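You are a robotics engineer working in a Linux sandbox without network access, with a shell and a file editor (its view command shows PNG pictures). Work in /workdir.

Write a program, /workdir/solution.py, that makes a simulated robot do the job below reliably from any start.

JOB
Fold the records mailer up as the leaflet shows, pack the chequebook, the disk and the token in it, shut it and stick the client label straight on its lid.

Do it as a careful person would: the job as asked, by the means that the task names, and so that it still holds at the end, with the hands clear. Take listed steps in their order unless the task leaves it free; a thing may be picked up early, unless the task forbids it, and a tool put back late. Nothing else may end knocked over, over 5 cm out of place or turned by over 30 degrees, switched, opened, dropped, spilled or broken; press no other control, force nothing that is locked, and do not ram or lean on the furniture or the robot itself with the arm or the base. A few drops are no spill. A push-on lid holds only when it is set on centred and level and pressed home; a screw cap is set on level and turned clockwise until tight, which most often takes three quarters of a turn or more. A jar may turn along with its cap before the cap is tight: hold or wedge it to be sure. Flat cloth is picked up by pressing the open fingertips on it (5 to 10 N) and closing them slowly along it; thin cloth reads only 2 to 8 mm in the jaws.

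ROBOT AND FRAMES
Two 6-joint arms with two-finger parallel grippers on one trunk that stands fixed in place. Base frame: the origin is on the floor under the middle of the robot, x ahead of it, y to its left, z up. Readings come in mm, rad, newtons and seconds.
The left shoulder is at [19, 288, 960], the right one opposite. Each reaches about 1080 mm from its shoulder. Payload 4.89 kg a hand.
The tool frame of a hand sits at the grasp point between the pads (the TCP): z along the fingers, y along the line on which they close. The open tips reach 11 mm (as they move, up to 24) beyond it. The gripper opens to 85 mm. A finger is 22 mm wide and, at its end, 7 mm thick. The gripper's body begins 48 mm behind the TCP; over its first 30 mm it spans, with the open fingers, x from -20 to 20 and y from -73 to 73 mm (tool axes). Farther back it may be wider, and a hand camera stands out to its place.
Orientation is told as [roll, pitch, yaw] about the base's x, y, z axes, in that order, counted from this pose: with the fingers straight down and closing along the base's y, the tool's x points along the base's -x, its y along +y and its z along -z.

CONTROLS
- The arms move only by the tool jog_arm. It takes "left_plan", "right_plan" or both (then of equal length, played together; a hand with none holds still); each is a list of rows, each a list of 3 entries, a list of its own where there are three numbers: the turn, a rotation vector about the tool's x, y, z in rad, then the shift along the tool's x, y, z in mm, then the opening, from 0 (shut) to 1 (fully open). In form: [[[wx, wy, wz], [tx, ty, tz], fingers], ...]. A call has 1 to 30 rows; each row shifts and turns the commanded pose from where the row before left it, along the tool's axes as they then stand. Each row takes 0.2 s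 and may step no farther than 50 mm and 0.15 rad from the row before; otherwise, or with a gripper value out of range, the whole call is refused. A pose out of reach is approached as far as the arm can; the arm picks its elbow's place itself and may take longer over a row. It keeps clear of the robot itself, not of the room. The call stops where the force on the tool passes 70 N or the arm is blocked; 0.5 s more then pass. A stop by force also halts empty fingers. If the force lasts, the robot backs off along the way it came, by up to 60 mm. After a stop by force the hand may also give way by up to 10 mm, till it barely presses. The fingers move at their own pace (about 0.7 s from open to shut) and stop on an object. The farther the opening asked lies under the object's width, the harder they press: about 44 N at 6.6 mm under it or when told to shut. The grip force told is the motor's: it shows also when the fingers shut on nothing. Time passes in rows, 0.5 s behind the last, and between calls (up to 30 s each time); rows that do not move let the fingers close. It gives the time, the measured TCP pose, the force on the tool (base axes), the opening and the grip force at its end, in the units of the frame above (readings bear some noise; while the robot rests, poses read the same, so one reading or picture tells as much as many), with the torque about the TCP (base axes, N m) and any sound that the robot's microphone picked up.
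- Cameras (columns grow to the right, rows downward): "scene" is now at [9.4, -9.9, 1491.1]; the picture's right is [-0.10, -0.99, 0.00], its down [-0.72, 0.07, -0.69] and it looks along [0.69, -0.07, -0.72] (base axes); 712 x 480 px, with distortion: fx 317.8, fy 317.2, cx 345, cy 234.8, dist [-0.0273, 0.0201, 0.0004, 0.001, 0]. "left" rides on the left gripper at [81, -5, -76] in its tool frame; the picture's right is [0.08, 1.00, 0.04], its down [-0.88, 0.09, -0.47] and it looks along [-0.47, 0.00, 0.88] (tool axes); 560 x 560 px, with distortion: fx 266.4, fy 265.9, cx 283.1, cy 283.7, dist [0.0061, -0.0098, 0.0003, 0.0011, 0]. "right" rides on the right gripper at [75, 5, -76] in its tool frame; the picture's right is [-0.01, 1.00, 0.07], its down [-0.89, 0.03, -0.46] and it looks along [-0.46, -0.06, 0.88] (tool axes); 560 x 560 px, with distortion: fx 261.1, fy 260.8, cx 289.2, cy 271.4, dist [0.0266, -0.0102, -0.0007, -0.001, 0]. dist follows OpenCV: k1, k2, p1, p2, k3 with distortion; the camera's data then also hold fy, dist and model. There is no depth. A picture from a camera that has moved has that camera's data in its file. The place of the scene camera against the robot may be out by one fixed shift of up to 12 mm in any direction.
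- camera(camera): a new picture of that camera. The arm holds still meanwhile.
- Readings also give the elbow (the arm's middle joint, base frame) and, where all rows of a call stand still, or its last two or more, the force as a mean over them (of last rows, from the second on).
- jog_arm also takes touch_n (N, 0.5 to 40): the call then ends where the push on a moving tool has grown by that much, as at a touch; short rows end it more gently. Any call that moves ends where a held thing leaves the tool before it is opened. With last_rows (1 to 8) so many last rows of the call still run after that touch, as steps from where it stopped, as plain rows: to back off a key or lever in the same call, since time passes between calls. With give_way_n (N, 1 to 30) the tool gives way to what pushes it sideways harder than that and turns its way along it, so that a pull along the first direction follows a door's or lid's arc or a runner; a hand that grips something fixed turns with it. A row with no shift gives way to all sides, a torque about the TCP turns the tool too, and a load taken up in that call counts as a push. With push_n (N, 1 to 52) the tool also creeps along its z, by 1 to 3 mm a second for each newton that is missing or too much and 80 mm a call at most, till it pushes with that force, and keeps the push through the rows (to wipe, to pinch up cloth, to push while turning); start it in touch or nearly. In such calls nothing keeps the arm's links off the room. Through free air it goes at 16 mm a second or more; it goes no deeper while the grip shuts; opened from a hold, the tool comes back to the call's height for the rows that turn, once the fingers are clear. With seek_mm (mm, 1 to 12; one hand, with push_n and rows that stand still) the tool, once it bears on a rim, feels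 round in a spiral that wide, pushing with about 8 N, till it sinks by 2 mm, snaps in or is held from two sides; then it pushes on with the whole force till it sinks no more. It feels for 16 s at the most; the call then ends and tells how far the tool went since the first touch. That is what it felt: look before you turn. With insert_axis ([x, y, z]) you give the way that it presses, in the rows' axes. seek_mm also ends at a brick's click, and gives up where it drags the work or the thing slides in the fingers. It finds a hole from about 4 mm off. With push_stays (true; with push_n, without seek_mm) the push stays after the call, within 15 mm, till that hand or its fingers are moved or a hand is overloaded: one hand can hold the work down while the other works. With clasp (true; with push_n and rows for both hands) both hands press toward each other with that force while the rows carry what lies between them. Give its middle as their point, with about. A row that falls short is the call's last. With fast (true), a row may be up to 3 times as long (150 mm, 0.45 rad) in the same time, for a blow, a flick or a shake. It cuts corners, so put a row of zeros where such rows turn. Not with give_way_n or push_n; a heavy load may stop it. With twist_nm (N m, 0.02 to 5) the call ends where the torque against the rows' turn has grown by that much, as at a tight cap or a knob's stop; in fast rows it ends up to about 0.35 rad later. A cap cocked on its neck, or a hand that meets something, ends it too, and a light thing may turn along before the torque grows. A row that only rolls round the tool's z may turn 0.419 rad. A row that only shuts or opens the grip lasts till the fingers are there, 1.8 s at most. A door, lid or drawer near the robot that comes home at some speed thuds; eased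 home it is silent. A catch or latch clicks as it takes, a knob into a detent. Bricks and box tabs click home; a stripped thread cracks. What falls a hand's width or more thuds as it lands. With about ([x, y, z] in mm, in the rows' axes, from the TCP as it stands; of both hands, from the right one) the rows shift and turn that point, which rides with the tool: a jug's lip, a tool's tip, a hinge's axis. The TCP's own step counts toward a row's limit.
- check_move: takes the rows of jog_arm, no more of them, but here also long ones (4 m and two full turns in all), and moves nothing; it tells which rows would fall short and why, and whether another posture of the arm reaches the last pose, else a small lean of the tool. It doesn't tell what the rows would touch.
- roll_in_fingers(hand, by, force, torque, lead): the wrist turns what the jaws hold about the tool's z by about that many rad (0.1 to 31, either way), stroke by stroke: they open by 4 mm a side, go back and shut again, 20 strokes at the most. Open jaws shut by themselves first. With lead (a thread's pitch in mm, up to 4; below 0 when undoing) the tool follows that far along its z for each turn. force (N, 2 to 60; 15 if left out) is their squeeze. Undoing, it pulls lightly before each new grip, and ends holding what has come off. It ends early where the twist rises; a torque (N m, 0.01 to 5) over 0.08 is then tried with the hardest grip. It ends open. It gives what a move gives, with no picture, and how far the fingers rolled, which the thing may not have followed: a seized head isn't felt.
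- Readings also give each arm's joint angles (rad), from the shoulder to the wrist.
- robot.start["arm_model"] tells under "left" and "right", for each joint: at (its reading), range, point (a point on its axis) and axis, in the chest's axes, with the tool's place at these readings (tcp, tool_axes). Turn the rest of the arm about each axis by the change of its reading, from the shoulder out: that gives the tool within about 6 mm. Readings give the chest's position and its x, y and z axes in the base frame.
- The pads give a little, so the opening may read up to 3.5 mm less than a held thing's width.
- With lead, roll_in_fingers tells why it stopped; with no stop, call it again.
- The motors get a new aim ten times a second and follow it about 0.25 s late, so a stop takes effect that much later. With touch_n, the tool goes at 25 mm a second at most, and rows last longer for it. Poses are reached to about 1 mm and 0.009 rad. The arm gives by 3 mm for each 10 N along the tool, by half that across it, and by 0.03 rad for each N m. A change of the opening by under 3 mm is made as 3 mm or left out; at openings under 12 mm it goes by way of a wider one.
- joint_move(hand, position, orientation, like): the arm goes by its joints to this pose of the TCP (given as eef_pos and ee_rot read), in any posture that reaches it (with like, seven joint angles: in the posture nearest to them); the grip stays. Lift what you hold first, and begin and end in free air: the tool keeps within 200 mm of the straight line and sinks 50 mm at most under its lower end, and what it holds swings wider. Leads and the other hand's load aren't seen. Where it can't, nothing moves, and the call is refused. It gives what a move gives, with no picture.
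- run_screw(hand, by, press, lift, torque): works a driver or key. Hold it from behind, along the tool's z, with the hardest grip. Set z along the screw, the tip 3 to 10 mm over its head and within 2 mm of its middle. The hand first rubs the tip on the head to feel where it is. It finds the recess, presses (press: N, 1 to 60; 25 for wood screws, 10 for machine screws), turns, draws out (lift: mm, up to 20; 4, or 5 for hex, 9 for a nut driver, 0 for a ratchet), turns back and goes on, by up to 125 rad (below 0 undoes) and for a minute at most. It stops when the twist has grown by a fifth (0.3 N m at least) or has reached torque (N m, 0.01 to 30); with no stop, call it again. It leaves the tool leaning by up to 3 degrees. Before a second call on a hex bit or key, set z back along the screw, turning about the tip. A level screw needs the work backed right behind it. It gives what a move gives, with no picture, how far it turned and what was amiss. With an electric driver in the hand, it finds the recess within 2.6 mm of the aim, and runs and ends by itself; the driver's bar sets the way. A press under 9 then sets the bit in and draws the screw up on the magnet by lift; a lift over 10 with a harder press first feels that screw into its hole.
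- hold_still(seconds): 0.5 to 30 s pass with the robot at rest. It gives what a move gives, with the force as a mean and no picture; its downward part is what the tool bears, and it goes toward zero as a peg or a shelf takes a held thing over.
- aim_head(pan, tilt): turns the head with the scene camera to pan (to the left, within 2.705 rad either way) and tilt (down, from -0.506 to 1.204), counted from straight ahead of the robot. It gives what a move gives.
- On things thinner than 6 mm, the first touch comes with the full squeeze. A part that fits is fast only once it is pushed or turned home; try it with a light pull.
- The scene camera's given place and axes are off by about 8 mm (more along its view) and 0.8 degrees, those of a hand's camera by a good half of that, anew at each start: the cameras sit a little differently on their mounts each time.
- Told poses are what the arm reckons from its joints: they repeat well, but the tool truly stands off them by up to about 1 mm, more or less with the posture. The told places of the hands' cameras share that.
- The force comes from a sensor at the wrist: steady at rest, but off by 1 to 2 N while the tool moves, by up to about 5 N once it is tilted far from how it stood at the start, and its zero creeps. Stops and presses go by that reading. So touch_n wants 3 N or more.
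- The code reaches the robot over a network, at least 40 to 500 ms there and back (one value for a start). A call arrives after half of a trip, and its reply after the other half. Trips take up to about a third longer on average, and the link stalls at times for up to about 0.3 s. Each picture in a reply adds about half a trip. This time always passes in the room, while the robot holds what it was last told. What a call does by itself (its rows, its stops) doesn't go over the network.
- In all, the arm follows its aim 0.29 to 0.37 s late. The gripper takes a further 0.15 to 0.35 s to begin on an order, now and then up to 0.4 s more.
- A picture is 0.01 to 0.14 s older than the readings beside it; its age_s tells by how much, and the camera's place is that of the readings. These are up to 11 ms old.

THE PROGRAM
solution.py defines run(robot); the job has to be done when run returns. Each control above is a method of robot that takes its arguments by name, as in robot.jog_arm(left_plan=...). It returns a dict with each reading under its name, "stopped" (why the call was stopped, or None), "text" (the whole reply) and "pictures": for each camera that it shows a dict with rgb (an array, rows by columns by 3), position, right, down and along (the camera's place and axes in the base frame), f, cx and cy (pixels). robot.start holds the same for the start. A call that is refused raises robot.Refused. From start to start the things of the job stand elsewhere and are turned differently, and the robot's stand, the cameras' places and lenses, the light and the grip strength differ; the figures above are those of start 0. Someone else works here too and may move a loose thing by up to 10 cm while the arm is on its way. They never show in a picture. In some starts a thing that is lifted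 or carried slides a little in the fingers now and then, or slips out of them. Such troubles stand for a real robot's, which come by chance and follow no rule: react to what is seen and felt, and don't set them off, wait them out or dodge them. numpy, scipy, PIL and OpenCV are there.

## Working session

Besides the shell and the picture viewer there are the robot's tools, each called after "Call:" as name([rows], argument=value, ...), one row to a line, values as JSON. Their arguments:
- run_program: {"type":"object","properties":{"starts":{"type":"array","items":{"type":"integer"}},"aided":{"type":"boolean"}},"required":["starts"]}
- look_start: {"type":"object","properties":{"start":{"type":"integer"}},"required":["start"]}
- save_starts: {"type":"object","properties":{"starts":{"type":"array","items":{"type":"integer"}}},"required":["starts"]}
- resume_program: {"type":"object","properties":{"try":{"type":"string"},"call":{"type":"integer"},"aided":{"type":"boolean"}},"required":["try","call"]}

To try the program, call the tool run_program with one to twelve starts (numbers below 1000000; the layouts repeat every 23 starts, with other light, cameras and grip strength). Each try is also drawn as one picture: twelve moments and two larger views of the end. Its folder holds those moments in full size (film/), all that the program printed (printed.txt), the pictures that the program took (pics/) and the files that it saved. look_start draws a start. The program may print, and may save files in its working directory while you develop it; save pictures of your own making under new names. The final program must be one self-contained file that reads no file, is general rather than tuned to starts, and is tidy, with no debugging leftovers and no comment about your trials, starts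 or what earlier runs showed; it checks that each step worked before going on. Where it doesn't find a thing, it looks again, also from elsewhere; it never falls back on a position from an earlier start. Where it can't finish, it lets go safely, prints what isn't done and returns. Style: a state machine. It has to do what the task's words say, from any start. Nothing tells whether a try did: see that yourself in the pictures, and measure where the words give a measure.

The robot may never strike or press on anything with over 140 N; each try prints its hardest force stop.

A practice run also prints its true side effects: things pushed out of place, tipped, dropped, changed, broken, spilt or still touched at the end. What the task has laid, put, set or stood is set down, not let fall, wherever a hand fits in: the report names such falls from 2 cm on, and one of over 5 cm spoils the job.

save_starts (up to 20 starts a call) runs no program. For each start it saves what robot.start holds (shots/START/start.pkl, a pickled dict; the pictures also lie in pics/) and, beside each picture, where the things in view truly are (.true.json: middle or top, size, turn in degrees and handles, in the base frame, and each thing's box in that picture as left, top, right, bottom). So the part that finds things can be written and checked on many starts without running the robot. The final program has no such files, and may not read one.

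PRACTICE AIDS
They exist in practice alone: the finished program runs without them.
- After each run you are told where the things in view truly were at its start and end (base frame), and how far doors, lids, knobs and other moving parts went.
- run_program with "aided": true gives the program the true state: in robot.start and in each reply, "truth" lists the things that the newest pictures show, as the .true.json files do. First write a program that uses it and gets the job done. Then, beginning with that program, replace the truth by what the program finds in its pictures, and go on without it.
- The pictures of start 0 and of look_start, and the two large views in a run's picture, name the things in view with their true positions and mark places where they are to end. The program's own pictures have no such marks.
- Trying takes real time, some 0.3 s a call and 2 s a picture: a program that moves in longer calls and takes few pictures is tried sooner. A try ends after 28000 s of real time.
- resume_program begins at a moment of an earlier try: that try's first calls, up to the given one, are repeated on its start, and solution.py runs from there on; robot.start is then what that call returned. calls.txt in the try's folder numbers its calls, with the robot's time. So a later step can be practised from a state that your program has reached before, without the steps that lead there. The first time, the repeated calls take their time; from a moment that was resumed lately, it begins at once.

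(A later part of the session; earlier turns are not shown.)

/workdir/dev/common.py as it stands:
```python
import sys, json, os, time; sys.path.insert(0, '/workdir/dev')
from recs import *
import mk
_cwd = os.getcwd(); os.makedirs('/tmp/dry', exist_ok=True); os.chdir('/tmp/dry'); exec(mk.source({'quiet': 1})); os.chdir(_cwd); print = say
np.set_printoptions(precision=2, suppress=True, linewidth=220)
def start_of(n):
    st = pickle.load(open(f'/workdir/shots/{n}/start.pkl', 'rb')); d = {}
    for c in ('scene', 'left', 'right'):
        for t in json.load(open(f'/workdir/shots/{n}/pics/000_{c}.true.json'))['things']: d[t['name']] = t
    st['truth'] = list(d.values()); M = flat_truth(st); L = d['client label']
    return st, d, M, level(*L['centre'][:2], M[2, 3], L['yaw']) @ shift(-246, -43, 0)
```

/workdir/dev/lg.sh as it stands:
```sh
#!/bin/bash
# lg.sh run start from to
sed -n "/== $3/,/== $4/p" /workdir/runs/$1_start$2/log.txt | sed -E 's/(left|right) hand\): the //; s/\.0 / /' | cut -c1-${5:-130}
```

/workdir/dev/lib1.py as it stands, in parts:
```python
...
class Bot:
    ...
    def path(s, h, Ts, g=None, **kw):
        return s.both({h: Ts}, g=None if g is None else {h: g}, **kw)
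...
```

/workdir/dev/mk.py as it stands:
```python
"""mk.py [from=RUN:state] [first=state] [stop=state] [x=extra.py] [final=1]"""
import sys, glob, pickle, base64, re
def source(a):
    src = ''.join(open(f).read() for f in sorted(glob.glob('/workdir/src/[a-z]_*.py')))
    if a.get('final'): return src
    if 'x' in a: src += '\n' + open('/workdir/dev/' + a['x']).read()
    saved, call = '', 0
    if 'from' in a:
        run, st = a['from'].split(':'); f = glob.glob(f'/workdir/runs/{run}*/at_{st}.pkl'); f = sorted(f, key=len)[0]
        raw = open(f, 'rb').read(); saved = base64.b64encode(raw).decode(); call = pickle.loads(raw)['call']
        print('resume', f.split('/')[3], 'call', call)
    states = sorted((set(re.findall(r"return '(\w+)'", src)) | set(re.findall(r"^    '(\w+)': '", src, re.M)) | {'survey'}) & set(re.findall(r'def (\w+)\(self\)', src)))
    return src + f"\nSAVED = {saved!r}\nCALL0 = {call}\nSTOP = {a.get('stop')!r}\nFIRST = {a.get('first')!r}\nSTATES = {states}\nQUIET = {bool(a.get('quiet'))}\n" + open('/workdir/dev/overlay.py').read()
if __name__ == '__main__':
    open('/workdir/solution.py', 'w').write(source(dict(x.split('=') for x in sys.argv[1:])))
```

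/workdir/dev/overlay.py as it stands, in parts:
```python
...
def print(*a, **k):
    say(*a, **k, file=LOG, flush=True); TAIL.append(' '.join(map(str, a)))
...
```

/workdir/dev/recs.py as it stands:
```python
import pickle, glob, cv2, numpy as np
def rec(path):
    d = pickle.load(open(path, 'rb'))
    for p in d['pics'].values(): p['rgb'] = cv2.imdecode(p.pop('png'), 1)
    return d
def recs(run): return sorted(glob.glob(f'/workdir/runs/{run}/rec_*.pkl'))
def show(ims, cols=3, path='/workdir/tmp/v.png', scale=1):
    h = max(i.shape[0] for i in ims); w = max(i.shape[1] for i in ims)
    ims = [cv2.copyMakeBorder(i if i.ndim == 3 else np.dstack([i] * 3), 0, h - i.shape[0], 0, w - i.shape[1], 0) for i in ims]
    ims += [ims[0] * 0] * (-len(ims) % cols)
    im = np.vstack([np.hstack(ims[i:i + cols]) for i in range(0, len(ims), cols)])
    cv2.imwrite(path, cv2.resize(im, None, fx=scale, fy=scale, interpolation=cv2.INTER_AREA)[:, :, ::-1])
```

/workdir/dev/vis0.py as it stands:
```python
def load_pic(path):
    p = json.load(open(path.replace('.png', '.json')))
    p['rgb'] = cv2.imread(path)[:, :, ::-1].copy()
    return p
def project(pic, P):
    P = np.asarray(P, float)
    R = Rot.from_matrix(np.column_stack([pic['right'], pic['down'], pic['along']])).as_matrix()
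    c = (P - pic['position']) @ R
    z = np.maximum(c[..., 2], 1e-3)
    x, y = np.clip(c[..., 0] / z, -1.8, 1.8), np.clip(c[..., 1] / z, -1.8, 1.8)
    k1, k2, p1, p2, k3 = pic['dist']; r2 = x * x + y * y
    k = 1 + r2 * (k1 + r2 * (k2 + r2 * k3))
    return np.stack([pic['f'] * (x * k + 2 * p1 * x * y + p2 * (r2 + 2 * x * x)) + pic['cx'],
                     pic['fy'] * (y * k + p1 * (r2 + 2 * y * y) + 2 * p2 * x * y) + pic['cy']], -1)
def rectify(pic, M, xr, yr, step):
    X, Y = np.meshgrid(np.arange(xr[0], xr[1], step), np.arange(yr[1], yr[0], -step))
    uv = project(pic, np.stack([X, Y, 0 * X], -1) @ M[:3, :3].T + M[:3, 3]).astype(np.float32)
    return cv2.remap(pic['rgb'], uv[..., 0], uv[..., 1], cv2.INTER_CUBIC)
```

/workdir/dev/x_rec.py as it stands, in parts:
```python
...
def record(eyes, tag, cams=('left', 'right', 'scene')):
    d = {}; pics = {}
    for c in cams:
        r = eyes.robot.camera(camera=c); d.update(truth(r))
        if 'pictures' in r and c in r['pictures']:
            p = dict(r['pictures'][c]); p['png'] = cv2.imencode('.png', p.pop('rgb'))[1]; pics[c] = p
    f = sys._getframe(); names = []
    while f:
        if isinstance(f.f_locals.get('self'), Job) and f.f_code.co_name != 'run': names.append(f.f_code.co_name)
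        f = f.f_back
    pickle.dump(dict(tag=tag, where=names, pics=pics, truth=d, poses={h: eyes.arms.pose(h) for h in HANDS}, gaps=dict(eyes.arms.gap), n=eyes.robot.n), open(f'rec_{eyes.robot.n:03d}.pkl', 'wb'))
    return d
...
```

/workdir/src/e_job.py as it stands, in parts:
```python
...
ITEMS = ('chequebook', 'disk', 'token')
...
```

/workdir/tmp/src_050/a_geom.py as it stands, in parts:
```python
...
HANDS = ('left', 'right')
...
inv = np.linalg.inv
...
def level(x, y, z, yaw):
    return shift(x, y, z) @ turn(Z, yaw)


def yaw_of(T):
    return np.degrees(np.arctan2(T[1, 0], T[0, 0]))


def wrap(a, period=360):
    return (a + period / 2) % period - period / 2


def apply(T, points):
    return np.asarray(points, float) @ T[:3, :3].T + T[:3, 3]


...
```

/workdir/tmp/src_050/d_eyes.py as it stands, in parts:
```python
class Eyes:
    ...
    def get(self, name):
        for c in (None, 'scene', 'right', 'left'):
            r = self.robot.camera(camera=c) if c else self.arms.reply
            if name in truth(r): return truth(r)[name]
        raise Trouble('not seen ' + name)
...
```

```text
truly, at the end (base frame, mm): records mailer middle [589.0, -199.0, 747.0], turned -63.0 degrees; chequebook middle [284.0, -185.0, 737.0], turned 41.0 degrees; records mailer inside top [593.0, -197.0, 749.0], turned -63.0 degrees; disk middle [456.0, 36.0, 741.0], turned 26.0 degrees; token middle [281.0, -70.0, 737.0], turned 41.0 degrees; client label middle [1079.0, -157.0, 804.0], turned -4.0 degrees; records mailer right inner wall middle [629.0, -277.0, 772.0], turned to 96.7 degrees (shut 90.0, open 0.0); records mailer right outer wall middle [632.0, -283.0, 770.0], turned to 89.7 degrees (shut 90.0, open 0.0); records mailer right wall top middle [633.0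, -284.0, 805.0], turned to 83.6 degrees (shut 90.0, open 0.0); records mailer right front ear middle [601.0, -295.0, 770.0], turned to 89.5 degrees (shut 90.0, open 0.0); records mailer left inner wall middle [499.0, -21.0, 774.0], turned to 0.1 degrees (shut 90.0, open 0.0); records mailer front wall middle [538.0, -230.0, 781.0], turned to 87.8 degrees (shut 90.0, open 0.0); records mailer back wall middle [645.0, -175.0, 782.0], turned to 87.9 degrees (shut 90.0, open 0.0); records mailer right lid wing middle [715.0, -270.0, 856.0], turned to -0.4 degrees (shut 90.0, open 0.0); records mailer left wall top middle [516.0, -54.0, 769.0], turned to 0.4 degrees (shut 90.0, open 0.0); records mailer lid middle [667.0, -177.0, 870.0], turned to -15.7 degrees (shut 90.0, open 0.0)
truly, parts that move: records mailer left inner wall turns from 90 (shut) to 0 (open) degrees: -0 at the start, -0 to 0.1 on the way, 0.1 at the end; records mailer left front ear turns from 90 (shut) to 0 (open) degrees: -0 at the start, -77.5 to 172 on the way, 88.6 at the end; records mailer left wall top turns from 90 (shut) to 0 (open) degrees: -0 at the start, -0 to 0.4 on the way, 0.4 at the end; records mailer left lid wing turns from 90 (shut) to 0 (open) degrees: 0 at the start, 0 to 0.2 on the way, 0.2 at the end; records mailer left outer wall turns from 90 (shut) to 0 (open) degrees: 0 at the start, -0.2 to 7.5 on the way, 0.2 at the end; records mailer tuck flap turns from 90 (shut) to 0 (open) degrees: -0 at the start, -1.3 to 1.3 on the way, -1.3 at the end; records mailer left back ear turns from 90 (shut) to 0 (open) degrees: 0 at the start, -76.8 to 165.4 on the way, 80.9 at the end; records mailer front wall turns from 90 (shut) to 0 (open) degrees: 0 at the start, 0 to 161.3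 on the way, 87.8 at the end
== roll_left_wall call 184 t=285
TROUBLE the left hand fell short of its place

start 57: the program ran to its end; ended at 698 s after 391 calls; force stops 0; side effects: none; picture: runs/053_start57/film.png
truly, at the start (base frame, mm): records mailer middle [749.0, -433.0, 740.0], turned -39.0 degrees; chequebook middle [752.0, -132.0, 747.0], turned -172.0 degrees; records mailer inside top [752.0, -430.0, 742.0], turned -39.0 degrees; disk middle [517.0, -175.0, 747.0], turned -158.0 degrees; token middle [712.0, -31.0, 747.0], turned -52.0 degrees; client label middle [1011.0, -531.0, 809.0], turned -49.0 degrees; records mailer left front ear middle [603.0, -432.0, 740.0], turned to 0.1 degrees (shut 90.0, open 0.0); records mailer front wall middle [690.0, -505.0, 740.0], turned to 0.0 degrees (shut 90.0, open 0.0); records mailer left inner wall middle [594.0, -306.0, 740.0], turned to 0.0 degrees (shut 90.0, open 0.0); records mailer left wall top middle [623.0, -330.0, 740.0], turned to 0.0 degrees (shut 90.0, open 0.0); records mailer left outer wall middle [652.0, -354.0, 740.0], turned to -0.0 degrees (shut 90.0, open 0.0); records mailer right front ear middle [779.0, -576.0, 740.0], turned to -0.0 degrees (shut 90.0, open 0.0); records mailer left back ear middle [719.0, -290.0, 740.0], turned to 0.0 degrees (shut 90.0, open 0.0); records mailer left lid wing middle [785.0, -223.0, 740.0], turned to 0.0 degrees (shut 90.0, open 0.0)
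truly, at the end (base frame, mm): token middle [427.0, -184.0, 745.0], turned 7.0 degrees; client label middle [636.0, -230.0, 809.0], turned -92.0 degrees; records mailer right wall top middle [634.0, -297.0, 810.0], turned to 81.2 degrees (shut 90.0, open 0.0); records mailer left wall top middle [640.0, -122.0, 809.0], turned to 93.9 degrees (shut 90.0, open 0.0); records mailer left lid wing middle [641.0, -130.0, 781.0], turned to 89.0 degrees (shut 90.0, open 0.0); records mailer right lid wing middle [636.0, -290.0, 781.0], turned to 89.2 degrees (shut 90.0, open 0.0); records mailer left outer wall middle [640.0, -119.0, 775.0], turned to 89.6 degrees (shut 90.0, open 0.0); records mailer right outer wall middle [634.0, -301.0, 775.0], turned to 89.7 degrees (shut 90.0, open 0.0); records mailer right inner wall middle [635.0, -294.0, 776.0], turned to 98.1 degrees (shut 90.0, open 0.0); records mailer left inner wall middle [639.0, -126.0, 775.0], turned to 85.6 degrees (shut 90.0, open 0.0); records mailer lid middle [638.0, -210.0, 807.0], turned to 91.5 degrees (shut 90.0, open 0.0); records mailer front wall middle [578.0, -208.0, 775.0], turned to 89.4 degrees (shut 90.0, open 0.0); records mailer tuck flap middle [581.0, -208.0, 774.0], turned to 88.1 degrees (shut 90.0, open 0.0); records mailer back wall middle [695.0, -211.0, 775.0], turned to 90.8 degrees (shut 90.0, open 0.0); blue desk pad middle [817.0, -375.0, 737.0], turned -49.0 degrees
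truly, parts that move: records mailer left front ear turns from 90 (shut) to 0 (open) degrees: 0.1 at the start, -78.2 to 171.4 on the way, 89.5 at the end; records mailer front wall turns from 90 (shut) to 0 (open) degrees: 0 at the start, 0 to 161.5 on the way, 89.4 at the end; records mailer left inner wall turns from 90 (shut) to 0 (open) degrees: 0 at the start, 0 to 99.4 on the way, 85.6 at the end; records mailer left wall top turns from 90 (shut) to 0 (open) degrees: 0 at the start, 0 to 94.7 on the way, 93.9 at the end; records mailer left outer wall turns from 90 (shut) to 0 (open) degrees: -0 at the start, -0 to 90.3 on the way, 89.6 at the end; records mailer right front ear turns from 90 (shut) to 0 (open) degrees: -0 at the start, -78.2 to 171.1 on the way, 89.5 at the end; records mailer left back ear turns from 90 (shut) to 0 (open) degrees: 0 at the start, -76.6 to 168.4 on the way, 89.5 at the end; records mailer left lid wing turns from 90 (shut) to 0 (open) degrees: 0 at the start, 0 to 160 on the way, 89 at the end
== press_label call 368 t=661

start 35: the program ran to its end; ended at 464 s after 267 calls; force stops 1, the hardest at 116 N; side effects: records stubs on the floor; picture: runs/053_start35/film.png
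truly, at the start (base frame, mm): records mailer middle [778.0, -176.0, 736.0], turned -36.0 degrees; chequebook middle [682.0, 89.0, 743.0], turned -70.0 degrees; records mailer inside top [780.0, -173.0, 738.0], turned -36.0 degrees; disk middle [529.0, 32.0, 743.0], turned -143.0 degrees; token middle [751.0, 164.0, 743.0], turned 28.0 degrees; client label middle [1051.0, -231.0, 805.0], turned -42.0 degrees; records mailer front wall middle [723.0, -251.0, 736.0], turned to 0.0 degrees (shut 90.0, open 0.0); records mailer left front ear middle [632.0, -183.0, 736.0], turned to -0.0 degrees (shut 90.0, open 0.0); records mailer right front ear middle [816.0, -317.0, 736.0], turned to -0.0 degrees (shut 90.0, open 0.0); records mailer left outer wall middle [677.0, -102.0, 736.0], turned to 0.0 degrees (shut 90.0, open 0.0); records mailer right outer wall middle [879.0, -250.0, 736.0], turned to 0.0 degrees (shut 90.0, open 0.0); records mailer left wall top middle [646.0, -80.0, 736.0], turned to -0.0 degrees (shut 90.0, open 0.0); records mailer right wall top middle [910.0, -272.0, 736.0], turned to -0.0 degrees (shut 90.0, open 0.0); records mailer left inner wall middle [616.0, -58.0, 736.0], turned to -0.0 degrees (shut 90.0, open 0.0); records mailer back wall middle [833.0, -100.0, 736.0], turned to -0.0 degrees (shut 90.0, open 0.0); blue desk pad middle [838.0, -101.0, 733.0], turned -42.0 degrees
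truly, at the end (base frame, mm): records mailer middle [636.0, 45.0, 736.0], turned -87.0 degrees; chequebook middle [476.0, 129.0, 4.0], turned -95.0 degrees; records mailer inside top [640.0, 46.0, 738.0], turned -87.0 degrees; disk middle [343.0, 127.0, 739.0], turned -177.0 degrees; token middle [389.0, 44.0, 739.0], turned 3.0 degrees; client label middle [1052.0, -231.0, 805.0], turned -42.0 degrees; records mailer front wall middle [577.0, 42.0, 771.0], turned to 89.5 degrees (shut 90.0, open 0.0); records mailer left outer wall middle [630.0, 136.0, 771.0], turned to 89.6 degrees (shut 90.0, open 0.0); records mailer left inner wall middle [631.0, 129.0, 772.0], turned to 93.6 degrees (shut 90.0, open 0.0); records mailer left wall top middle [631.0, 133.0, 806.0], turned to 85.7 degrees (shut 90.0, open 0.0); records mailer back wall middle [695.0, 49.0, 771.0], turned to 90.3 degrees (shut 90.0, open 0.0); records mailer right inner wall middle [641.0, -38.0, 772.0], turned to 94.5 degrees (shut 90.0, open 0.0); records mailer right outer wall middle [641.0, -46.0, 771.0], turned to 89.6 degrees (shut 90.0, open 0.0); records mailer right wall top middle [641.0, -42.0, 806.0], turned to 84.8 degrees (shut 90.0, open 0.0); records mailer left lid wing middle [689.0, 131.0, 868.0], turned to 83.7 degrees (shut 90.0, open 0.0); records mailer lid middle [717.0, 50.0, 858.0], turned to -23.4 degrees (shut 90.0, open 0.0)
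truly, parts that move: records mailer front wall turns from 90 (shut) to 0 (open) degrees: 0 at the start, 0 to 161.6 on the way, 89.5 at the end; records mailer left front ear turns from 90 (shut) to 0 (open) degrees: -0 at the start, -78.6 to 171 on the way, 89.5 at the end; records mailer right front ear turns from 90 (shut) to 0 (open) degrees: -0 at the start, -78.6 to 168.2 on the way, 89.5 at the end; records mailer left outer wall turns from 90 (shut) to 0 (open) degrees: 0 at the start, 0 to 90.3 on the way, 89.6 at the end; records mailer right outer wall turns from 90 (shut) to 0 (open) degrees: 0 at the start, 0 to 90.4 on the way, 89.6 at the end; records mailer left wall top turns from 90 (shut) to 0 (open) degrees: -0 at the start, -0 to 86.1 on the way, 85.7 at the end; records mailer right wall top turns from 90 (shut) to 0 (open) degrees: -0 at the start, -0 to 96.5 on the way, 84.8 at the end; records mailer left inner wall turns from 90 (shut) to 0 (open) degrees: -0 at the start, -0 to 111.2 on the way, 93.6 at the end
== pack call 256 t=449
TROUBLE stopped in row 13 (left hand): the force on the tool passed its limit at 116 N (the readings are from after the stop); the commanded pose is n

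start 49: the program ran to its end; ended at 626 s after 392 calls; force stops 0; side effects: none; picture: runs/053_start49/film.png
truly, at the start (base frame, mm): records mailer middle [806.0, -287.0, 750.0], turned -48.0 degrees; chequebook middle [573.0, -12.0, 756.0], turned -35.0 degrees; records mailer inside top [809.0, -285.0, 751.0], turned -48.0 degrees; disk middle [827.0, 7.0, 757.0], turned -19.0 degrees; token middle [719.0, 108.0, 756.0], turned -41.0 degrees; client label middle [1079.0, -349.0, 819.0], turned -42.0 degrees; records mailer left front ear middle [661.0, -264.0, 750.0], turned to -0.0 degrees (shut 90.0, open 0.0); records mailer front wall middle [736.0, -349.0, 750.0], turned to 0.0 degrees (shut 90.0, open 0.0); records mailer left inner wall middle [672.0, -137.0, 750.0], turned to -0.0 degrees (shut 90.0, open 0.0); records mailer left wall top middle [697.0, -165.0, 750.0], turned to -0.0 degrees (shut 90.0, open 0.0); records mailer left outer wall middle [722.0, -194.0, 750.0], turned to 0.0 degrees (shut 90.0, open 0.0); records mailer left back ear middle [799.0, -141.0, 750.0], turned to 0.0 degrees (shut 90.0, open 0.0); records mailer left lid wing middle [874.0, -85.0, 750.0], turned to 0.0 degrees (shut 90.0, open 0.0); records mailer right front ear middle [812.0, -434.0, 750.0], turned to -0.0 degrees (shut 90.0, open 0.0)
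truly, at the end (base frame, mm): client label middle [663.0, -92.0, 818.0], turned -87.0 degrees; records mailer right wall top middle [667.0, -161.0, 819.0], turned to 84.4 degrees (shut 90.0, open 0.0); records mailer left wall top middle [659.0, 15.0, 819.0], turned to 94.1 degrees (shut 90.0, open 0.0); records mailer left lid wing middle [661.0, 7.0, 791.0], turned to 88.8 degrees (shut 90.0, open 0.0); records mailer right lid wing middle [668.0, -153.0, 791.0], turned to 89.2 degrees (shut 90.0, open 0.0); records mailer left outer wall middle [659.0, 18.0, 785.0], turned to 89.6 degrees (shut 90.0, open 0.0); records mailer right outer wall middle [667.0, -164.0, 785.0], turned to 89.6 degrees (shut 90.0, open 0.0); records mailer right inner wall middle [666.0, -157.0, 786.0], turned to 95.0 degrees (shut 90.0, open 0.0); records mailer left inner wall middle [659.0, 11.0, 785.0], turned to 85.6 degrees (shut 90.0, open 0.0); records mailer lid middle [663.0, -73.0, 817.0], turned to 91.5 degrees (shut 90.0, open 0.0); records mailer front wall middle [603.0, -76.0, 784.0], turned to 89.4 degrees (shut 90.0, open 0.0); records mailer tuck flap middle [607.0, -75.0, 783.0], turned to 88.1 degrees (shut 90.0, open 0.0); records mailer back wall middle [721.0, -70.0, 785.0], turned to 90.8 degrees (shut 90.0, open 0.0); blue desk pad middle [866.0, -221.0, 746.0], turned -42.0 degrees
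truly, parts that move: records mailer left front ear turns from 90 (shut) to 0 (open) degrees: -0 at the start, -76.8 to 171 on the way, 89.5 at the end; records mailer front wall turns from 90 (shut) to 0 (open) degrees: 0 at the start, 0 to 161.4 on the way, 89.4 at the end; records mailer left inner wall turns from 90 (shut) to 0 (open) degrees: -0 at the start, -0 to 108.8 on the way, 85.6 at the end; records mailer left wall top turns from 90 (shut) to 0 (open) degrees: -0 at the start, -0 to 98.7 on the way, 94.1 at the end; records mailer left outer wall turns from 90 (shut) to 0 (open) degrees: 0 at the start, 0 to 90.3 on the way, 89.6 at the end; records mailer left back ear turns from 90 (shut) to 0 (open) degrees: 0 at the start, -58.8 to 168.7 on the way, 89.5 at the end; records mailer left lid wing turns from 90 (shut) to 0 (open) degrees: 0 at the start, 0 to 160.2 on the way, 88.8 at the end; records mailer right front ear turns from 90 (shut) to 0 (open) degrees: -0 at the start, -76.8 to 172 on the way, 89.5 at the end
== press_label call 369 t=593

start 23: the program ran to its end; ended at 768 s after 388 calls; force stops 0; side effects: records stubs was dropped, not set down; chequebook was let fall 6 cm into its place; picture: runs/053_start23/film.png
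truly, at the start (base frame, mm): records mailer middle [799.0, -316.0, 738.0], turned -46.0 degrees; chequebook middle [737.0, -42.0, 744.0], turned 91.0 degrees; records mailer inside top [802.0, -313.0, 740.0], turned -46.0 degrees; disk middle [522.0, -40.0, 743.0], turned 8.0 degrees; token middle [807.0, 28.0, 745.0], turned 142.0 degrees; client label middle [1080.0, -372.0, 807.0], turned -40.0 degrees; records mailer left front ear middle [654.0, -298.0, 738.0], turned to -0.0 degrees (shut 90.0, open 0.0); records mailer front wall middle [733.0, -380.0, 738.0], turned to 0.0 degrees (shut 90.0, open 0.0); records mailer left inner wall middle [660.0, -172.0, 738.0], turned to -0.0 degrees (shut 90.0, open 0.0); records mailer left outer wall middle [712.0, -225.0, 738.0], turned to -0.0 degrees (shut 90.0, open 0.0); records mailer left wall top middle [686.0, -198.0, 738.0], turned to -0.0 degrees (shut 90.0, open 0.0); records mailer right front ear middle [813.0, -461.0, 738.0], turned to -0.0 degrees (shut 90.0, open 0.0)
truly, at the end (base frame, mm): chequebook middle [421.0, 73.0, 740.0], turned 6.0 degrees; client label middle [664.0, -135.0, 807.0], turned -83.0 degrees; records mailer right wall top middle [670.0, -202.0, 808.0], turned to 85.7 degrees (shut 90.0, open 0.0); records mailer left wall top middle [650.0, -28.0, 807.0], turned to 93.5 degrees (shut 90.0, open 0.0); records mailer right lid wing middle [671.0, -194.0, 779.0], turned to 89.2 degrees (shut 90.0, open 0.0); records mailer right outer wall middle [671.0, -206.0, 773.0], turned to 89.6 degrees (shut 90.0, open 0.0); records mailer left lid wing middle [653.0, -35.0, 779.0], turned to 89.1 degrees (shut 90.0, open 0.0); records mailer right inner wall middle [670.0, -198.0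, 774.0], turned to 93.7 degrees (shut 90.0, open 0.0); records mailer left outer wall middle [650.0, -25.0, 773.0], turned to 89.6 degrees (shut 90.0, open 0.0); records mailer left inner wall middle [651.0, -32.0, 773.0], turned to 85.9 degrees (shut 90.0, open 0.0); records mailer lid middle [661.0, -115.0, 805.0], turned to 91.5 degrees (shut 90.0, open 0.0); records mailer front wall middle [601.0, -122.0, 773.0], turned to 89.4 degrees (shut 90.0, open 0.0); records mailer tuck flap middle [604.0, -121.0, 772.0], turned to 88.1 degrees (shut 90.0, open 0.0); records mailer back wall middle [718.0, -108.0, 773.0], turned to 90.8 degrees (shut 90.0, open 0.0); blue desk pad middle [865.0, -248.0, 735.0], turned -40.0 degrees
truly, parts that move: records mailer left front ear turns from 90 (shut) to 0 (open) degrees: -0 at the start, -78.3 to 170.9 on the way, 89.5 at the end; records mailer front wall turns from 90 (shut) to 0 (open) degrees: 0 at the start, 0 to 161.5 on the way, 89.4 at the end; records mailer left inner wall turns from 90 (shut) to 0 (open) degrees: -0 at the start, -0 to 108.3 on the way, 85.9 at the end; records mailer left outer wall turns from 90 (shut) to 0 (open) degrees: -0 at the start, -0 to 90.4 on the way, 89.6 at the end; records mailer left wall top turns from 90 (shut) to 0 (open) degrees: -0 at the start, -0 to 94.4 on the way, 93.5 at the end; records mailer right front ear turns from 90 (shut) to 0 (open) degrees: -0 at the start, -78.3 to 172 on the way, 89.5 at the end; records mailer left back ear turns from 90 (shut) to 0 (open) degrees: 0 at the start, -76.3 to 167 on the way, 89.5 at the end; records mailer back wall turns from 90 (shut) to 0 (open) degrees: -0 at the start, -0.6 to 160.9 on the way, 90.8 at the end
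== press_label call 365 t=726
```

```bash
cd /workdir; for s in 55 35; do dev/lg.sh 053 $s pack shut_lid 150 | head -16; done; dev/lg.sh 053 23 pack shut_lid 150 | head -12;  dev/lg.sh 053 57 pack shut_lid 150 | tail -11; grep -n "passed" runs/053_start52/log.txt | cut -c1-200; dev/lg.sh 053 22 clear_space fetch_blank 120 | head -30
```

```text
== pack call 250 t=433
251 stand_by:2 R 174,-63,293 F-1,1,-1 g85 LI=93.5 
252 stand_by:2 L -87,-14,87 F-1,-1,-1 g0 M(1,0,0 y0 t0) 
253 stand_by:2 L -167,-70,292 F0,0,0 g84.6 
257 stand_cle:3 L -438,-68,302 F1,0,0 g84.6 
261 pick:3 R -192,88,47 F0,0,1 g72.5 M(-42,66,59 y38 t76) Lid=-22 Tk=64 LW=68 
262 pick:3 R -192,87,49 F0,0,1 g72.5 
266 pick:7 R -192,89,15 F0,3,12 g73.3 M(-38,62,62 y43 t77) F=91 Lid=-20 LW=64 
267 pick:7 R -192,88,13 F1,6,17 g74.1 M(-38,57,63 y43 t79) Lid=-18 
268 pick:8 R -194,87,17 F0,-3,37 g48.8 M(-40,52,64 y43 t80) B=90 Lid=-14 LW=66 
269 pack:6 R -184,83,83 F0,0,0 g45.2 M(-39,44,57 y41 t74) Lid=-18 LW=71 held thing left the tool;
270 pack:6 R -4,7,90 F-1,0,-1 g45.2 M(84,7,58 y89 t81) B=91 Lid=-16 (force on the tool passed stops so far: 1, the hardest at 108 N
TROUBLE stopped in row 16 (force on the tool passed its limit at 108 N (the readings are from after the stop); the commanded pose is now the measured 
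END B=91 Lid=-16 F=91 Tk=64 LBe=90 RBe=90 LFe=89 RFe=90 LO=90 RO=90 RT=82 RI=98 LT=86 LI=94 LW=71 RW=85
== pack call 256 t=449
257 stand_by:2 L -169,-67,293 F2,1,1 g85.2 
258 stand_by:2 R 88,-14,87 F1,1,1 g0 
259 stand_by:2 R 172,-67,293 F2,1,0 g84.8 
263 stand_cle:3 R 425,-139,304 F0,0,0 g84.8 
267 pick:3 L -91,-154,-4 F-1,-1,6 g69.5 (force on the tool passed  stops so far: 1, the hardest at 116 N
TROUBLE stopped in row 13 (force on the tool passed its limit at 116 N (the readings are from after the stop); the commanded pose is now the measured 
END B=90 Lid=-23 F=89 Tk=66 LBe=90 RBe=89 LFe=90 RFe=90 LO=89 RO=90 RT=85 RI=95 LT=86 LI=94 LW=84 RW=85
== pack call 251 t=520
252 stand_by:2 R 165,-76,293 F1,0,0 g85 
253 stand_by:2 L -86,-15,85 F-2,3,-1 g0 
254 stand_by:2 L -176,-65,293 F-1,2,-1 g85 
258 stand_cle:3 L -447,-87,302 F0,0,0 g85 
262 pick:3 R -217,-214,46 F1,-1,0 g71 
263 pick:3 R -216,-215,43 F0,0,0 g71 
267 pick:7 R -216,-215,4 F0,0,0 g71 
268 pick:8 R -216,-215,-1 F0,-1,0 g52.8 
269 pack:6 R -160,-159,104 F0,0,0 g45.5 held thing left the tool;
270 pack:6 R 0,4,12 F1,-1,0 g45.5 
274 set_down:1 R 0,4,3 F0,0,1 g45.5 force on the tool changed
292 set_down:3 R 1,4,25 F0,0,1 g63.9 
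293 pack:8 R 1,3,102 F-1,0,0 g63.9 
297 pick:3 R -25,-249,43 F0,0,1 g59.8 
301 pick:7 R -25,-249,3 F0,0,1 g59.8 
302 pick:8 R -24,-249,-0 F0,0,1 g42.2 
303 pack:6 R -11,-110,103 F-1,0,1 g34 held thing left the tool; heard: thud
304 pack:6 R 0,4,44 F-1,0,1 g34 
308 set_down:1 R -0,4,34 F-1,0,1 g34 force on the tool changed
309 set_down:3 R -0,4,35 F-1,0,1 g42.8 
310 pack:8 R 0,4,96 F-1,0,0 g42.8 
== shut_lid call 310 t=549
29:53 set_down:1 R -443,51,1 F0,0,0 g42.0 right hand): the force on the tool passed  stops so far: 1, the hardest at 70 N
== clear_space call 16 t=24
17 stand_cle:3 L -311,504,303 F0,-1,0 g85.2 
21 pick:3 R -343,98,51 F0,0,0 g69.2 
22 pick:3 R -343,97,49 F0,0,0 g69.2 
26 pick:7 R -345,97,8 F0,0,0 g69.2 
27 pick:8 R -345,97,4 F0,0,0 g51.6 
28 clear_spa:7 R -544,82,7 F0,0,0 g51.6 
29 set_down:1 R -543,82,1 F0,0,1 g51.2 force on the tool changed
30 set_down:3 R -543,82,3 F0,0,0 g60 
34 pick:3 R -305,232,48 F0,1,0 g70 
38 pick:7 R -305,232,8 F0,0,0 g70 
39 pick:8 R -305,232,4 F0,0,0 g52 
40 clear_spa:7 R -348,132,59 F0,0,0 g44.4 held thing left the tool;
41 clear_spa:7 R -437,-80,6 F0,0,0 g44 
42 set_down:1 R -437,-80,-3 F0,0,1 g44 force on the tool changed
43 set_down:3 R -437,-80,-2 F0,0,0 g53.2 
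47 pick:3 R -202,260,46 F0,0,0 g60 
51 pick:7 R -201,261,7 F0,0,0 g60 
52 pick:8 R -201,261,4 F0,0,0 g42 
53 clear_spa:7 R -546,197,6 F0,0,0 g42 
54 set_down:1 R -546,197,0 F0,0,0 g42 force on the tool changed
55 set_down:3 R -546,197,2 F0,0,0 g50.8 
56 stand_cle:3 L -311,504,303 F0,0,0 g85.2 
== fetch_blank call 56 t=70
```

```bash
cd /workdir && grep -H "left the tool" runs/053*/log.txt runs/050*/log.txt runs/04[5-8]*/log.txt | sed -E 's/runs.//; s/.log.txt//; s/(left|right) hand\): the //' | cut -c1-130; for s in 23 35 55 52; do echo; dev/lg.sh 053 $s clear_space fetch_blank 120 | sed -n 3,10p; done; dev/lg.sh 053 52 clear_space fetch_blank 120 | tail -7
```

```text
053_start22:40 clear_spa:7 R -348,132,59 F0,0,0 g44.4 held thing left the tool;
053_start22:102 raise_fro:3 L -27,-39,15 F-1,-1,0 g40.4 held thing left the tool; 
053_start23:102 raise_fro:3 L -27,-40,15 F-2,2,-1 g40.2 held thing left the tool; 
053_start23:172 roll_over:21 R 85,0,24 F1,0,0 g14.0 RT=70.9 RI=103.8 (held thing left the tool
053_start23:195 roll_over:21 L -86,-0,25 F0,0,0 g12.9 LT=69.5 LI=106.7 (held thing left the tool;
053_start23:269 pack:6 R -160,-159,104 F0,0,0 g45.5 held thing left the tool;
053_start35:103 raise_fro:3 L -27,-41,15 F2,-1,0 g40.0 held thing left the tool; 
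053_start49:101 raise_fro:3 L -27,-39,16 F1,2,0 g40.4 held thing left the tool; 
053_start53:102 raise_fro:3 L -28,-39,17 F0,-1,-1 g39.1 held thing left the tool; 
053_start55:27 clear_spa:7 R -302,121,59 F0,0,0 g46.4 held thing left the tool;
053_start55:269 pack:6 R -184,83,83 F0,0,0 g45.2 M(-39,44,57 y41 t74) Lid=-18 LW=71 held thing left the tool;
053_start57:100 raise_fro:3 L -25,-39,13 F-1,-1,-1 g40.1 held thing left the tool; 
053_start57:193 roll_over:21 L -86,-0,25 F0,0,0 g13.6 M(1,0,0 y0 t0) LT=80.3 LI=99.0 (held thing left the tool; heard: click, clic
053_start57:303 pack:6 R -11,-110,103 F-1,0,1 g34.0 held thing left the tool; heard: thud
053_start60:107 raise_fro:3 L -27,-40,14 F1,1,-1 g39.7 held thing left the tool; 
050_start1:67 fetch_bla:13 R 57,43,11 F1,-1,-1 g28.1 M(181,102,0 y30 t0) held thing left the tool;
050_start1:107 raise_bac:8 R 102,258,119 F-1,-1,-1 g0.0 M(-1,0,0 y0 t0) (held thing left the tool;
050_start1:123 raise_fro:3 L -27,-40,13 F2,0,-2 g39.6 held thing left the tool; 
050_start10:101 raise_fro:3 L -27,-40,13 F-2,1,-2 g40.4 held thing left the tool; 
050_start5:100 raise_fro:3 L -27,-39,14 F0,0,0 g39.2 held thing left the tool; 
050_start5:196 press_tab:12 R 88,1,25 F0,0,3 g9.4 RT=72.1 RI=108.0 held thing left the tool;
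046_start1:100 raise_fro:3 L -27,-41,12 F2,1,-1 g38.9 held thing left the tool; 
046_start2:96 hold_base:1 R 26,-37,15 F1,-2,-2 g30.4 M(0,0,0 y0 t0) held thing left the tool;
046_start22:95 hold_base:1 R 25,-40,17 F-1,1,-2 g40.0 held thing left the tool;
047_start10:100 raise_fro:3 L -27,-41,13 F-3,1,-2 g40.0 held thing left the tool; 
047_start22:95 hold_base:1 R 25,-38,16 F-1,1,-1 g39.2 held thing left the tool;
047_start3:71 fetch_bla:16 R -93,-14,41 F-2,-1,-2 g27.6 M(3,12,10 y-3 t10) B=11 held thing left the tool;
047_start3:101 raise_fro:3 L -25,-40,17 F1,-2,1 g39.1 held thing left the tool; 
048_start1:103 raise_fro:3 L -26,-41,13 F2,0,-2 g38.9 held thing left the tool; 
048_start10:106 raise_fro:3 L -28,-40,13 F-3,1,-2 g40.4 held thing left the tool; 
048_start22:69 fetch_bla:13 R 67,72,9 F2,0,0 g27.6 M(155,164,0 y56 t0) held thing left the tool;
048_start22:121 hold_base:1 R 23,-41,17 F-1,0,-2 g40.0 M(0,-1,0 y0 t0) held thing left the tool;
048_start3:96 hold_base:1 R 25,-38,15 F1,0,-1 g39.7 held thing left the tool;

22 pick:3 R -242,145,48 F0,0,0 g71 
23 pick:3 R -240,145,48 F-1,0,0 g71 
27 pick:7 R -240,145,7 F0,0,0 g71 
28 pick:8 R -239,146,4 F0,0,0 g52.8 
29 clear_spa:7 R -542,-1,8 F0,0,-1 g52.8 
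30 set_down:1 R -542,-1,-0 F-1,0,1 g52.8 force on the tool changed
31 set_down:3 R -542,-1,2 F0,-1,0 g61.9 
35 pick:3 R -391,-8,46 F1,0,0 g67.9 

21 pick:3 L -233,159,48 F0,0,0 g69.2 
25 pick:7 L -234,157,9 F0,0,0 g69.2 
26 pick:8 L -234,158,5 F0,0,0 g51.2 
27 clear_spa:7 L -543,116,9 F1,0,0 g51.2 
28 set_down:1 L -543,116,1 F1,0,1 g51.2 force on the tool changed 
29 set_down:3 L -543,116,3 F0,0,1 g60.8  heard: thud
33 pick:3 L -323,22,50 F0,0,1 g74.8 
37 pick:7 L -323,21,10 F0,0,1 g74.8 

21 pick:3 R -218,140,48 F0,0,1 g72.5 
25 pick:7 R -218,140,9 F0,0,1 g72.5 
26 pick:8 R -218,140,4 F0,0,1 g53.8 
27 clear_spa:7 R -302,121,59 F0,0,0 g46.4 held thing left the tool;
28 clear_spa:7 R -546,67,6 F0,0,1 g46.4 
29 set_down:1 R -546,67,-3 F0,0,1 g46.4 force on the tool changed
30 set_down:3 R -546,67,-2 F0,0,1 g55.4 
34 pick:3 R -349,91,49 F-1,0,1 g70.6 

21 pick:3 R -246,329,47 F0,0,0 g71 
22 pick:3 R -244,330,49 F0,0,0 g71 
26 pick:7 R -245,330,9 F0,0,0 g71 
27 pick:8 R -245,330,5 F0,0,0 g52.8 
28 clear_spa:7 R -499,235,7 F0,0,0 g52.8 
29 set_down:1 R -499,235,1 F0,0,0 g52.8 force on the tool changed
30 set_down:3 R -500,235,3 F0,0,1 g62.3 
34 pick:3 R -360,131,48 F0,0,0 g74.5 
50 pick:7 R -145,334,7 F0,0,0 g59.8 
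51 pick:8 R -146,334,4 F0,0,1 g42 
52 clear_spa:7 R -443,51,7 F0,0,0 g42 
53 set_down:1 R -443,51,1 F0,0,0 g42 force on the tool passed  stops so far: 1, the hardest at 70 N
54 set_down:3 R -443,52,2 F1,0,0 g51.4  stops so far: 1, the hardest at 70 N
55 stand_cle:3 L -490,503,303 F0,0,1 g85  stops so far: 1, the hardest at 70 N
== fetch_blank call 55 t=82
```

```bash
cd /workdir && cat > tmp/t.py <<'E'
import sys; sys.path.insert(0,'dev')
from recs import *
R=recs('053_start35')
for f in R[5:12]:
    d=rec(f); print(d['n'],d['tag'],{k:(v['centre'],v['yaw'],v['tilt']) for k,v in d['truth'].items() if k in('chequebook','disk','token')})
g=lambda n,c: rec(f'runs/053_start35/rec_{n:03d}.pkl')['pics'][c]['rgb']
show([g(16,'scene'),g(32,'scene'),g(32,'left')],3,scale=0.7)
E
python3 tmp/t.py
```

```text
16 survey {'chequebook': ([682.0, 89.0, 743.0], -70.0, 0), 'disk': ([529.0, 32.0, 743.0], -143.0, 0), 'token': ([751.0, 164.0, 743.0], 28.0, 0)}
20 chequebook {'chequebook': ([682.0, 89.0, 743.0], -70.0, 0), 'disk': ([529.0, 32.0, 743.0], -143.0, 0), 'token': ([751.0, 164.0, 743.0], 28.0, 0)}
24 chequebook {'chequebook': ([682.0, 89.0, 743.0], -70.0, 0), 'disk': ([529.0, 32.0, 743.0], -143.0, 0), 'token': ([751.0, 164.0, 743.0], 28.0, 0)}
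32 disk {'chequebook': ([476.0, 129.0, 4.0], -95.0, 0), 'disk': ([529.0, 32.0, 743.0], -143.0, 0), 'token': ([751.0, 164.0, 743.0], 28.0, 0)}
36 disk {'chequebook': ([476.0, 129.0, 4.0], -95.0, 0), 'disk': ([529.0, 32.0, 743.0], -143.0, 0), 'token': ([751.0, 164.0, 743.0], 28.0, 0)}
44 token {'chequebook': ([476.0, 129.0, 4.0], -95.0, 0), 'disk': ([343.0, 127.0, 739.0], -177.0, 0), 'token': ([751.0, 164.0, 743.0], 28.0, 0)}
48 token {'chequebook': ([476.0, 129.0, 4.0], -95.0, 0), 'disk': ([343.0, 127.0, 739.0], -177.0, 0), 'token': ([751.0, 164.0, 743.0], 28.0, 0)}
```

View /workdir/tmp/v.png

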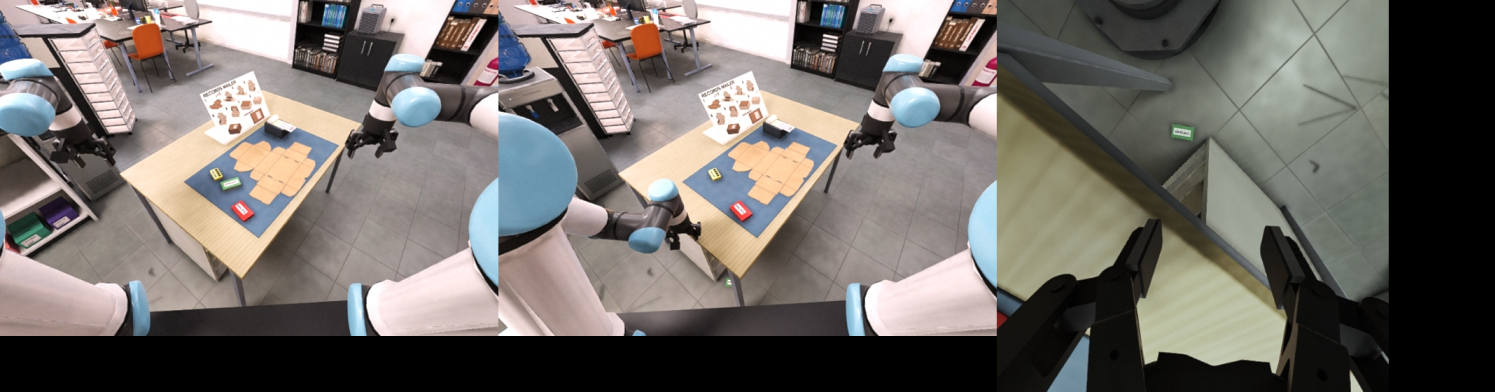

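```bash
cd /workdir && cat > tmp/t.py <<'E'
exec(open('dev/common.py').read()); Rot=Rotation; exec(open('dev/vis0.py').read())
HALF = [(0,-127),(87.5,-127),(116,-122.5),(141,-108.5),(141,-65),(90,-61),(160,-59.5),(167,-55.5),(236,-52.5),(236,52.5),(167,55.5),(160,59.5),(90,61),(141,65),(141,108.5),(116,122.5),(80,128),(115,144),(139.5,178),(139.5,214),(80,235),(75.5,243),(75.5,285),(55,304),(0,304)]
OUT = np.array(HALF + [(-x, y) for x, y in HALF[::-1]], float)
ims=[]
for n in range(23):
    st,d,M,pad=start_of(n)
    im=rectify(st['pictures']['scene'],pad,(-760,600),(-380,520),4).copy()
    P=apply(level(-245,-30,0,np.clip(-80-yaw_of(pad),-60,-45)),np.c_[OUT,0*OUT[:,0]])
    px=lambda P: np.c_[(P[:,0]+760)/4,(520-P[:,1])/4].round().astype(np.int32)
    cv2.polylines(im,[px(P)],True,(255,0,255))
    cv2.polylines(im,[px(np.array([(-500,-380),(-500,520)]))],True,(0,0,0))
    for y in (420,-420): cv2.circle(im,tuple(map(int,px(apply(inv(pad),[(60,y,740)]))[0])),int(830/4),(255,0,0) if y<0 else (0,160,0))
    cv2.putText(im,str(n),(5,25),0,0.8,(255,0,0),2); ims.append(im)
show(ims,5,scale=0.9)
E
python3 tmp/t.py
```

```text
(no output)
```

View /workdir/tmp/v.png

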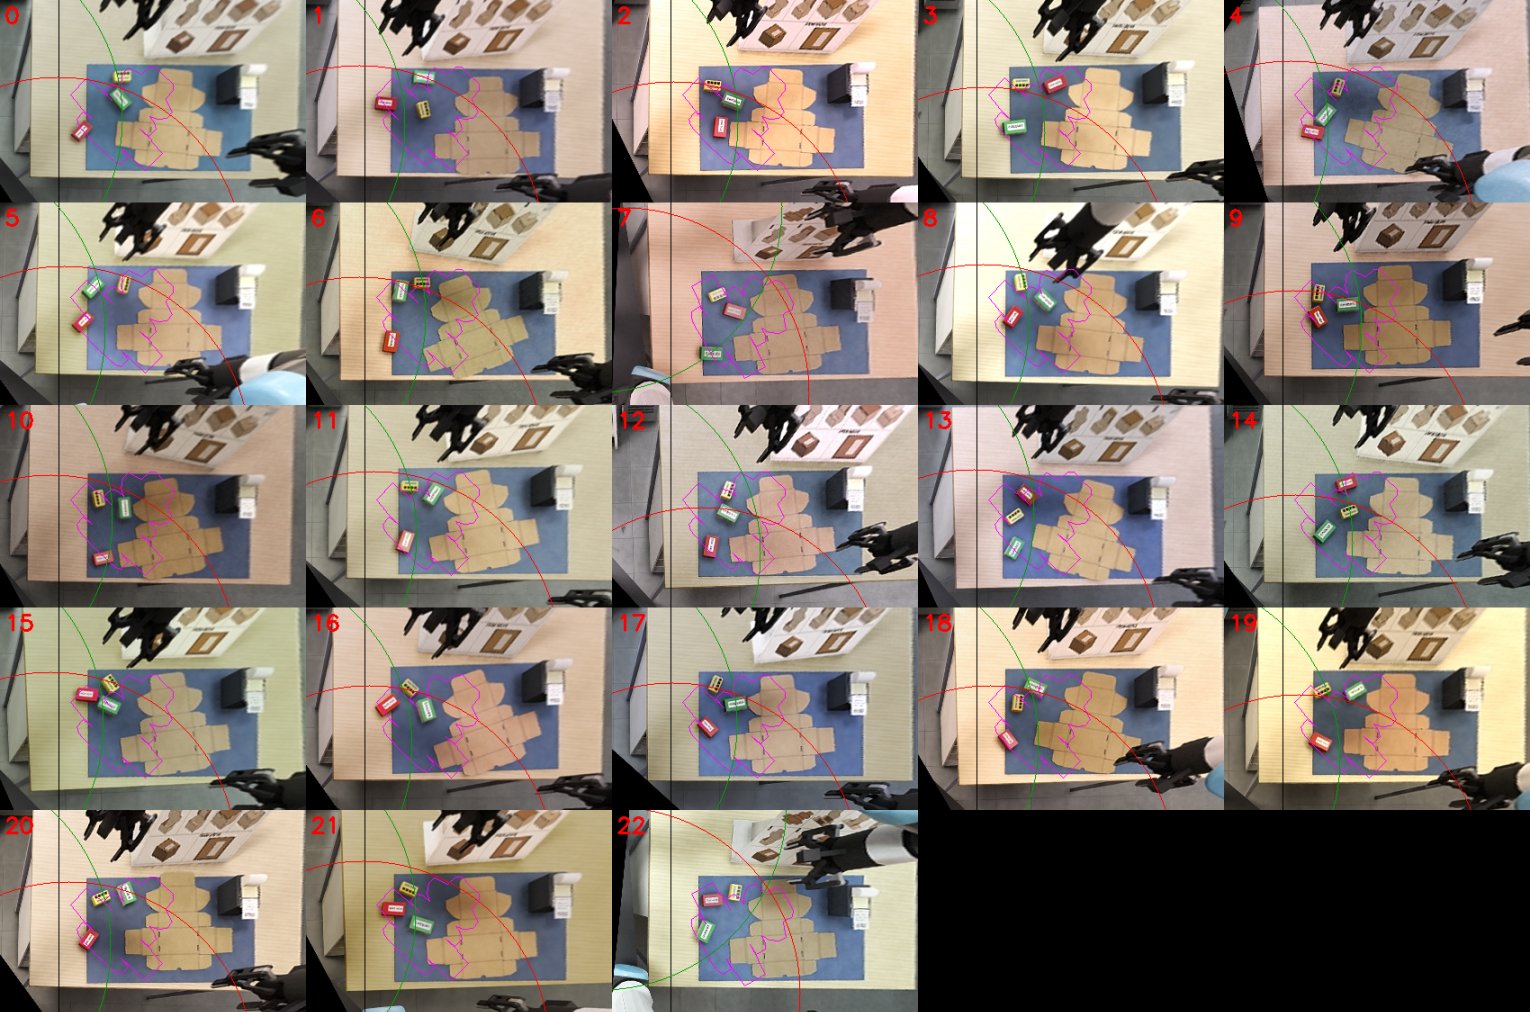

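```bash
cd /workdir && cat > tmp/t.py <<'E'
exec(open('dev/common.py').read())
for run in sorted(glob.glob('runs/05[03]_*')+glob.glob('runs/04[78]_*')):
    run=run[5:]; out=[]
    st,d,M,pad=start_of(int(run.split('start')[1]))
    k=0; done=False
    for f in recs(run):
        r=pickle.load(open(f,'rb'))
        if r['tag']=='mailer' and not done:
            done=True
            for n in ITEMS:
                t=r['truth'].get(n)
                if t: out.append('%.0f,%.0f y%.0f'%(*apply(inv(pad),t['centre'])[:2],wrap(t['yaw']-yaw_of(pad)-45,180)))
        if r['tag']=='near' and r['where'][-1]=='pack':
            t=r['truth'].get(ITEMS[k]); k+=1
            if t:
                q=min((apply(inv(r['poses'][h]),t['centre']) for h in HANDS),key=np.linalg.norm); out.append('hand %.0f,%.0f,%.0f t%d'%(*q,t['tilt']))
    print(run,' | '.join(out))
E
python3 tmp/t.py
```

```text
047_start1 -544,-39 y0 | -519,-166 y0 | -428,-193 y0
047_start10 -545,-39 y0 | -519,-164 y0 | -431,-195 y0
047_start2 -546,-39 y0 | -519,-165 y0 | -432,-194 y-1
047_start22 -544,-39 y0 | -429,-196 y0 | -554,74 y0
047_start3 -545,-39 y0 | -521,-163 y0 | -431,-195 y0
047_start5 -545,-40 y0 | -519,-167 y1 | -430,-194 y0
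048_start1 -545,-40 y0 | -519,-166 y0 | -430,-195 y0
048_start10 -545,-41 y0 | -520,-167 y0 | -429,-195 y0
048_start2 -546,-40 y0 | -520,-165 y0 | -430,-195 y0
048_start22 -545,-39 y0 | -430,-196 y0 | -555,75 y0
048_start3 -546,-42 y0 | -521,-165 y0 | -430,-196 y0 | hand -1,-0,16 t0 | hand -0,-1,17 t0 | hand 0,-1,18 t0
050_start1 -545,-41 y0 | -520,-166 y0 | -429,-194 y0 | hand -0,-0,17 t0 | hand 0,-0,17 t1 | hand 0,-1,17 t1
050_start10 -545,-39 y0 | -521,-164 y0 | -431,-195 y0 | hand -1,-1,17 t1 | hand 0,0,17 t0 | hand -1,0,17 t1
050_start2 -546,-39 y0 | -521,-163 y0 | -431,-195 y0 | hand 0,-0,17 t0 | hand 0,0,15 t0 | hand -0,-0,17 t0
050_start22 -545,-40 y0 | -430,-195 y0 | -554,75 y0
050_start5 -545,-40 y0 | -521,-165 y0 | -431,-194 y0 | hand -0,0,18 t0 | hand 2,-0,17 t0 | hand -0,0,18 t0
053_start22 -545,-40 y0 | -326,98 y-38 | -556,74 y0
053_start23 -545,-40 y0 | -520,-164 y0 | -429,-195 y0 | hand 219,216,30 t0 | hand 1,0,16 t0 | hand 1,-0,18 t0
053_start35 -422,-74 y82 | -520,-165 y0 | -430,-196 y0
053_start4 -544,-41 y1 | -519,-164 y1 | -429,-195 y0 | hand -0,1,16 t0 | hand 1,0,16 t0 | hand 0,0,17 t0
053_start49 -545,-39 y0 | -520,-166 y0 | -431,-194 y0 | hand 0,0,17 t0 | hand 0,0,15 t1 | hand 0,0,17 t0
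053_start52 -545,-40 y1 | -522,-164 y0 | -429,-194 y0 | hand -0,-1,17 t0 | hand -0,0,19 t1 | hand 0,-0,18 t0
053_start53 -545,-40 y0 | -431,-194 y-1 | -555,76 y0 | hand -0,1,17 t0 | hand -1,0,15 t0 | hand -1,1,18 t0
053_start55 -219,42 y-40 | -520,-164 y0 | -430,-195 y0
053_start57 -543,-40 y0 | -521,-165 y0 | -430,-194 y0 | hand 0,0,17 t0 | hand 1,0,16 t0 | hand 215,19,60 t4
053_start60 -546,-40 y0 | -518,-165 y0 | -431,-194 y-1 | hand 0,-0,17 t0 | hand 0,-0,16 t0 | hand 0,0,18 t0
```

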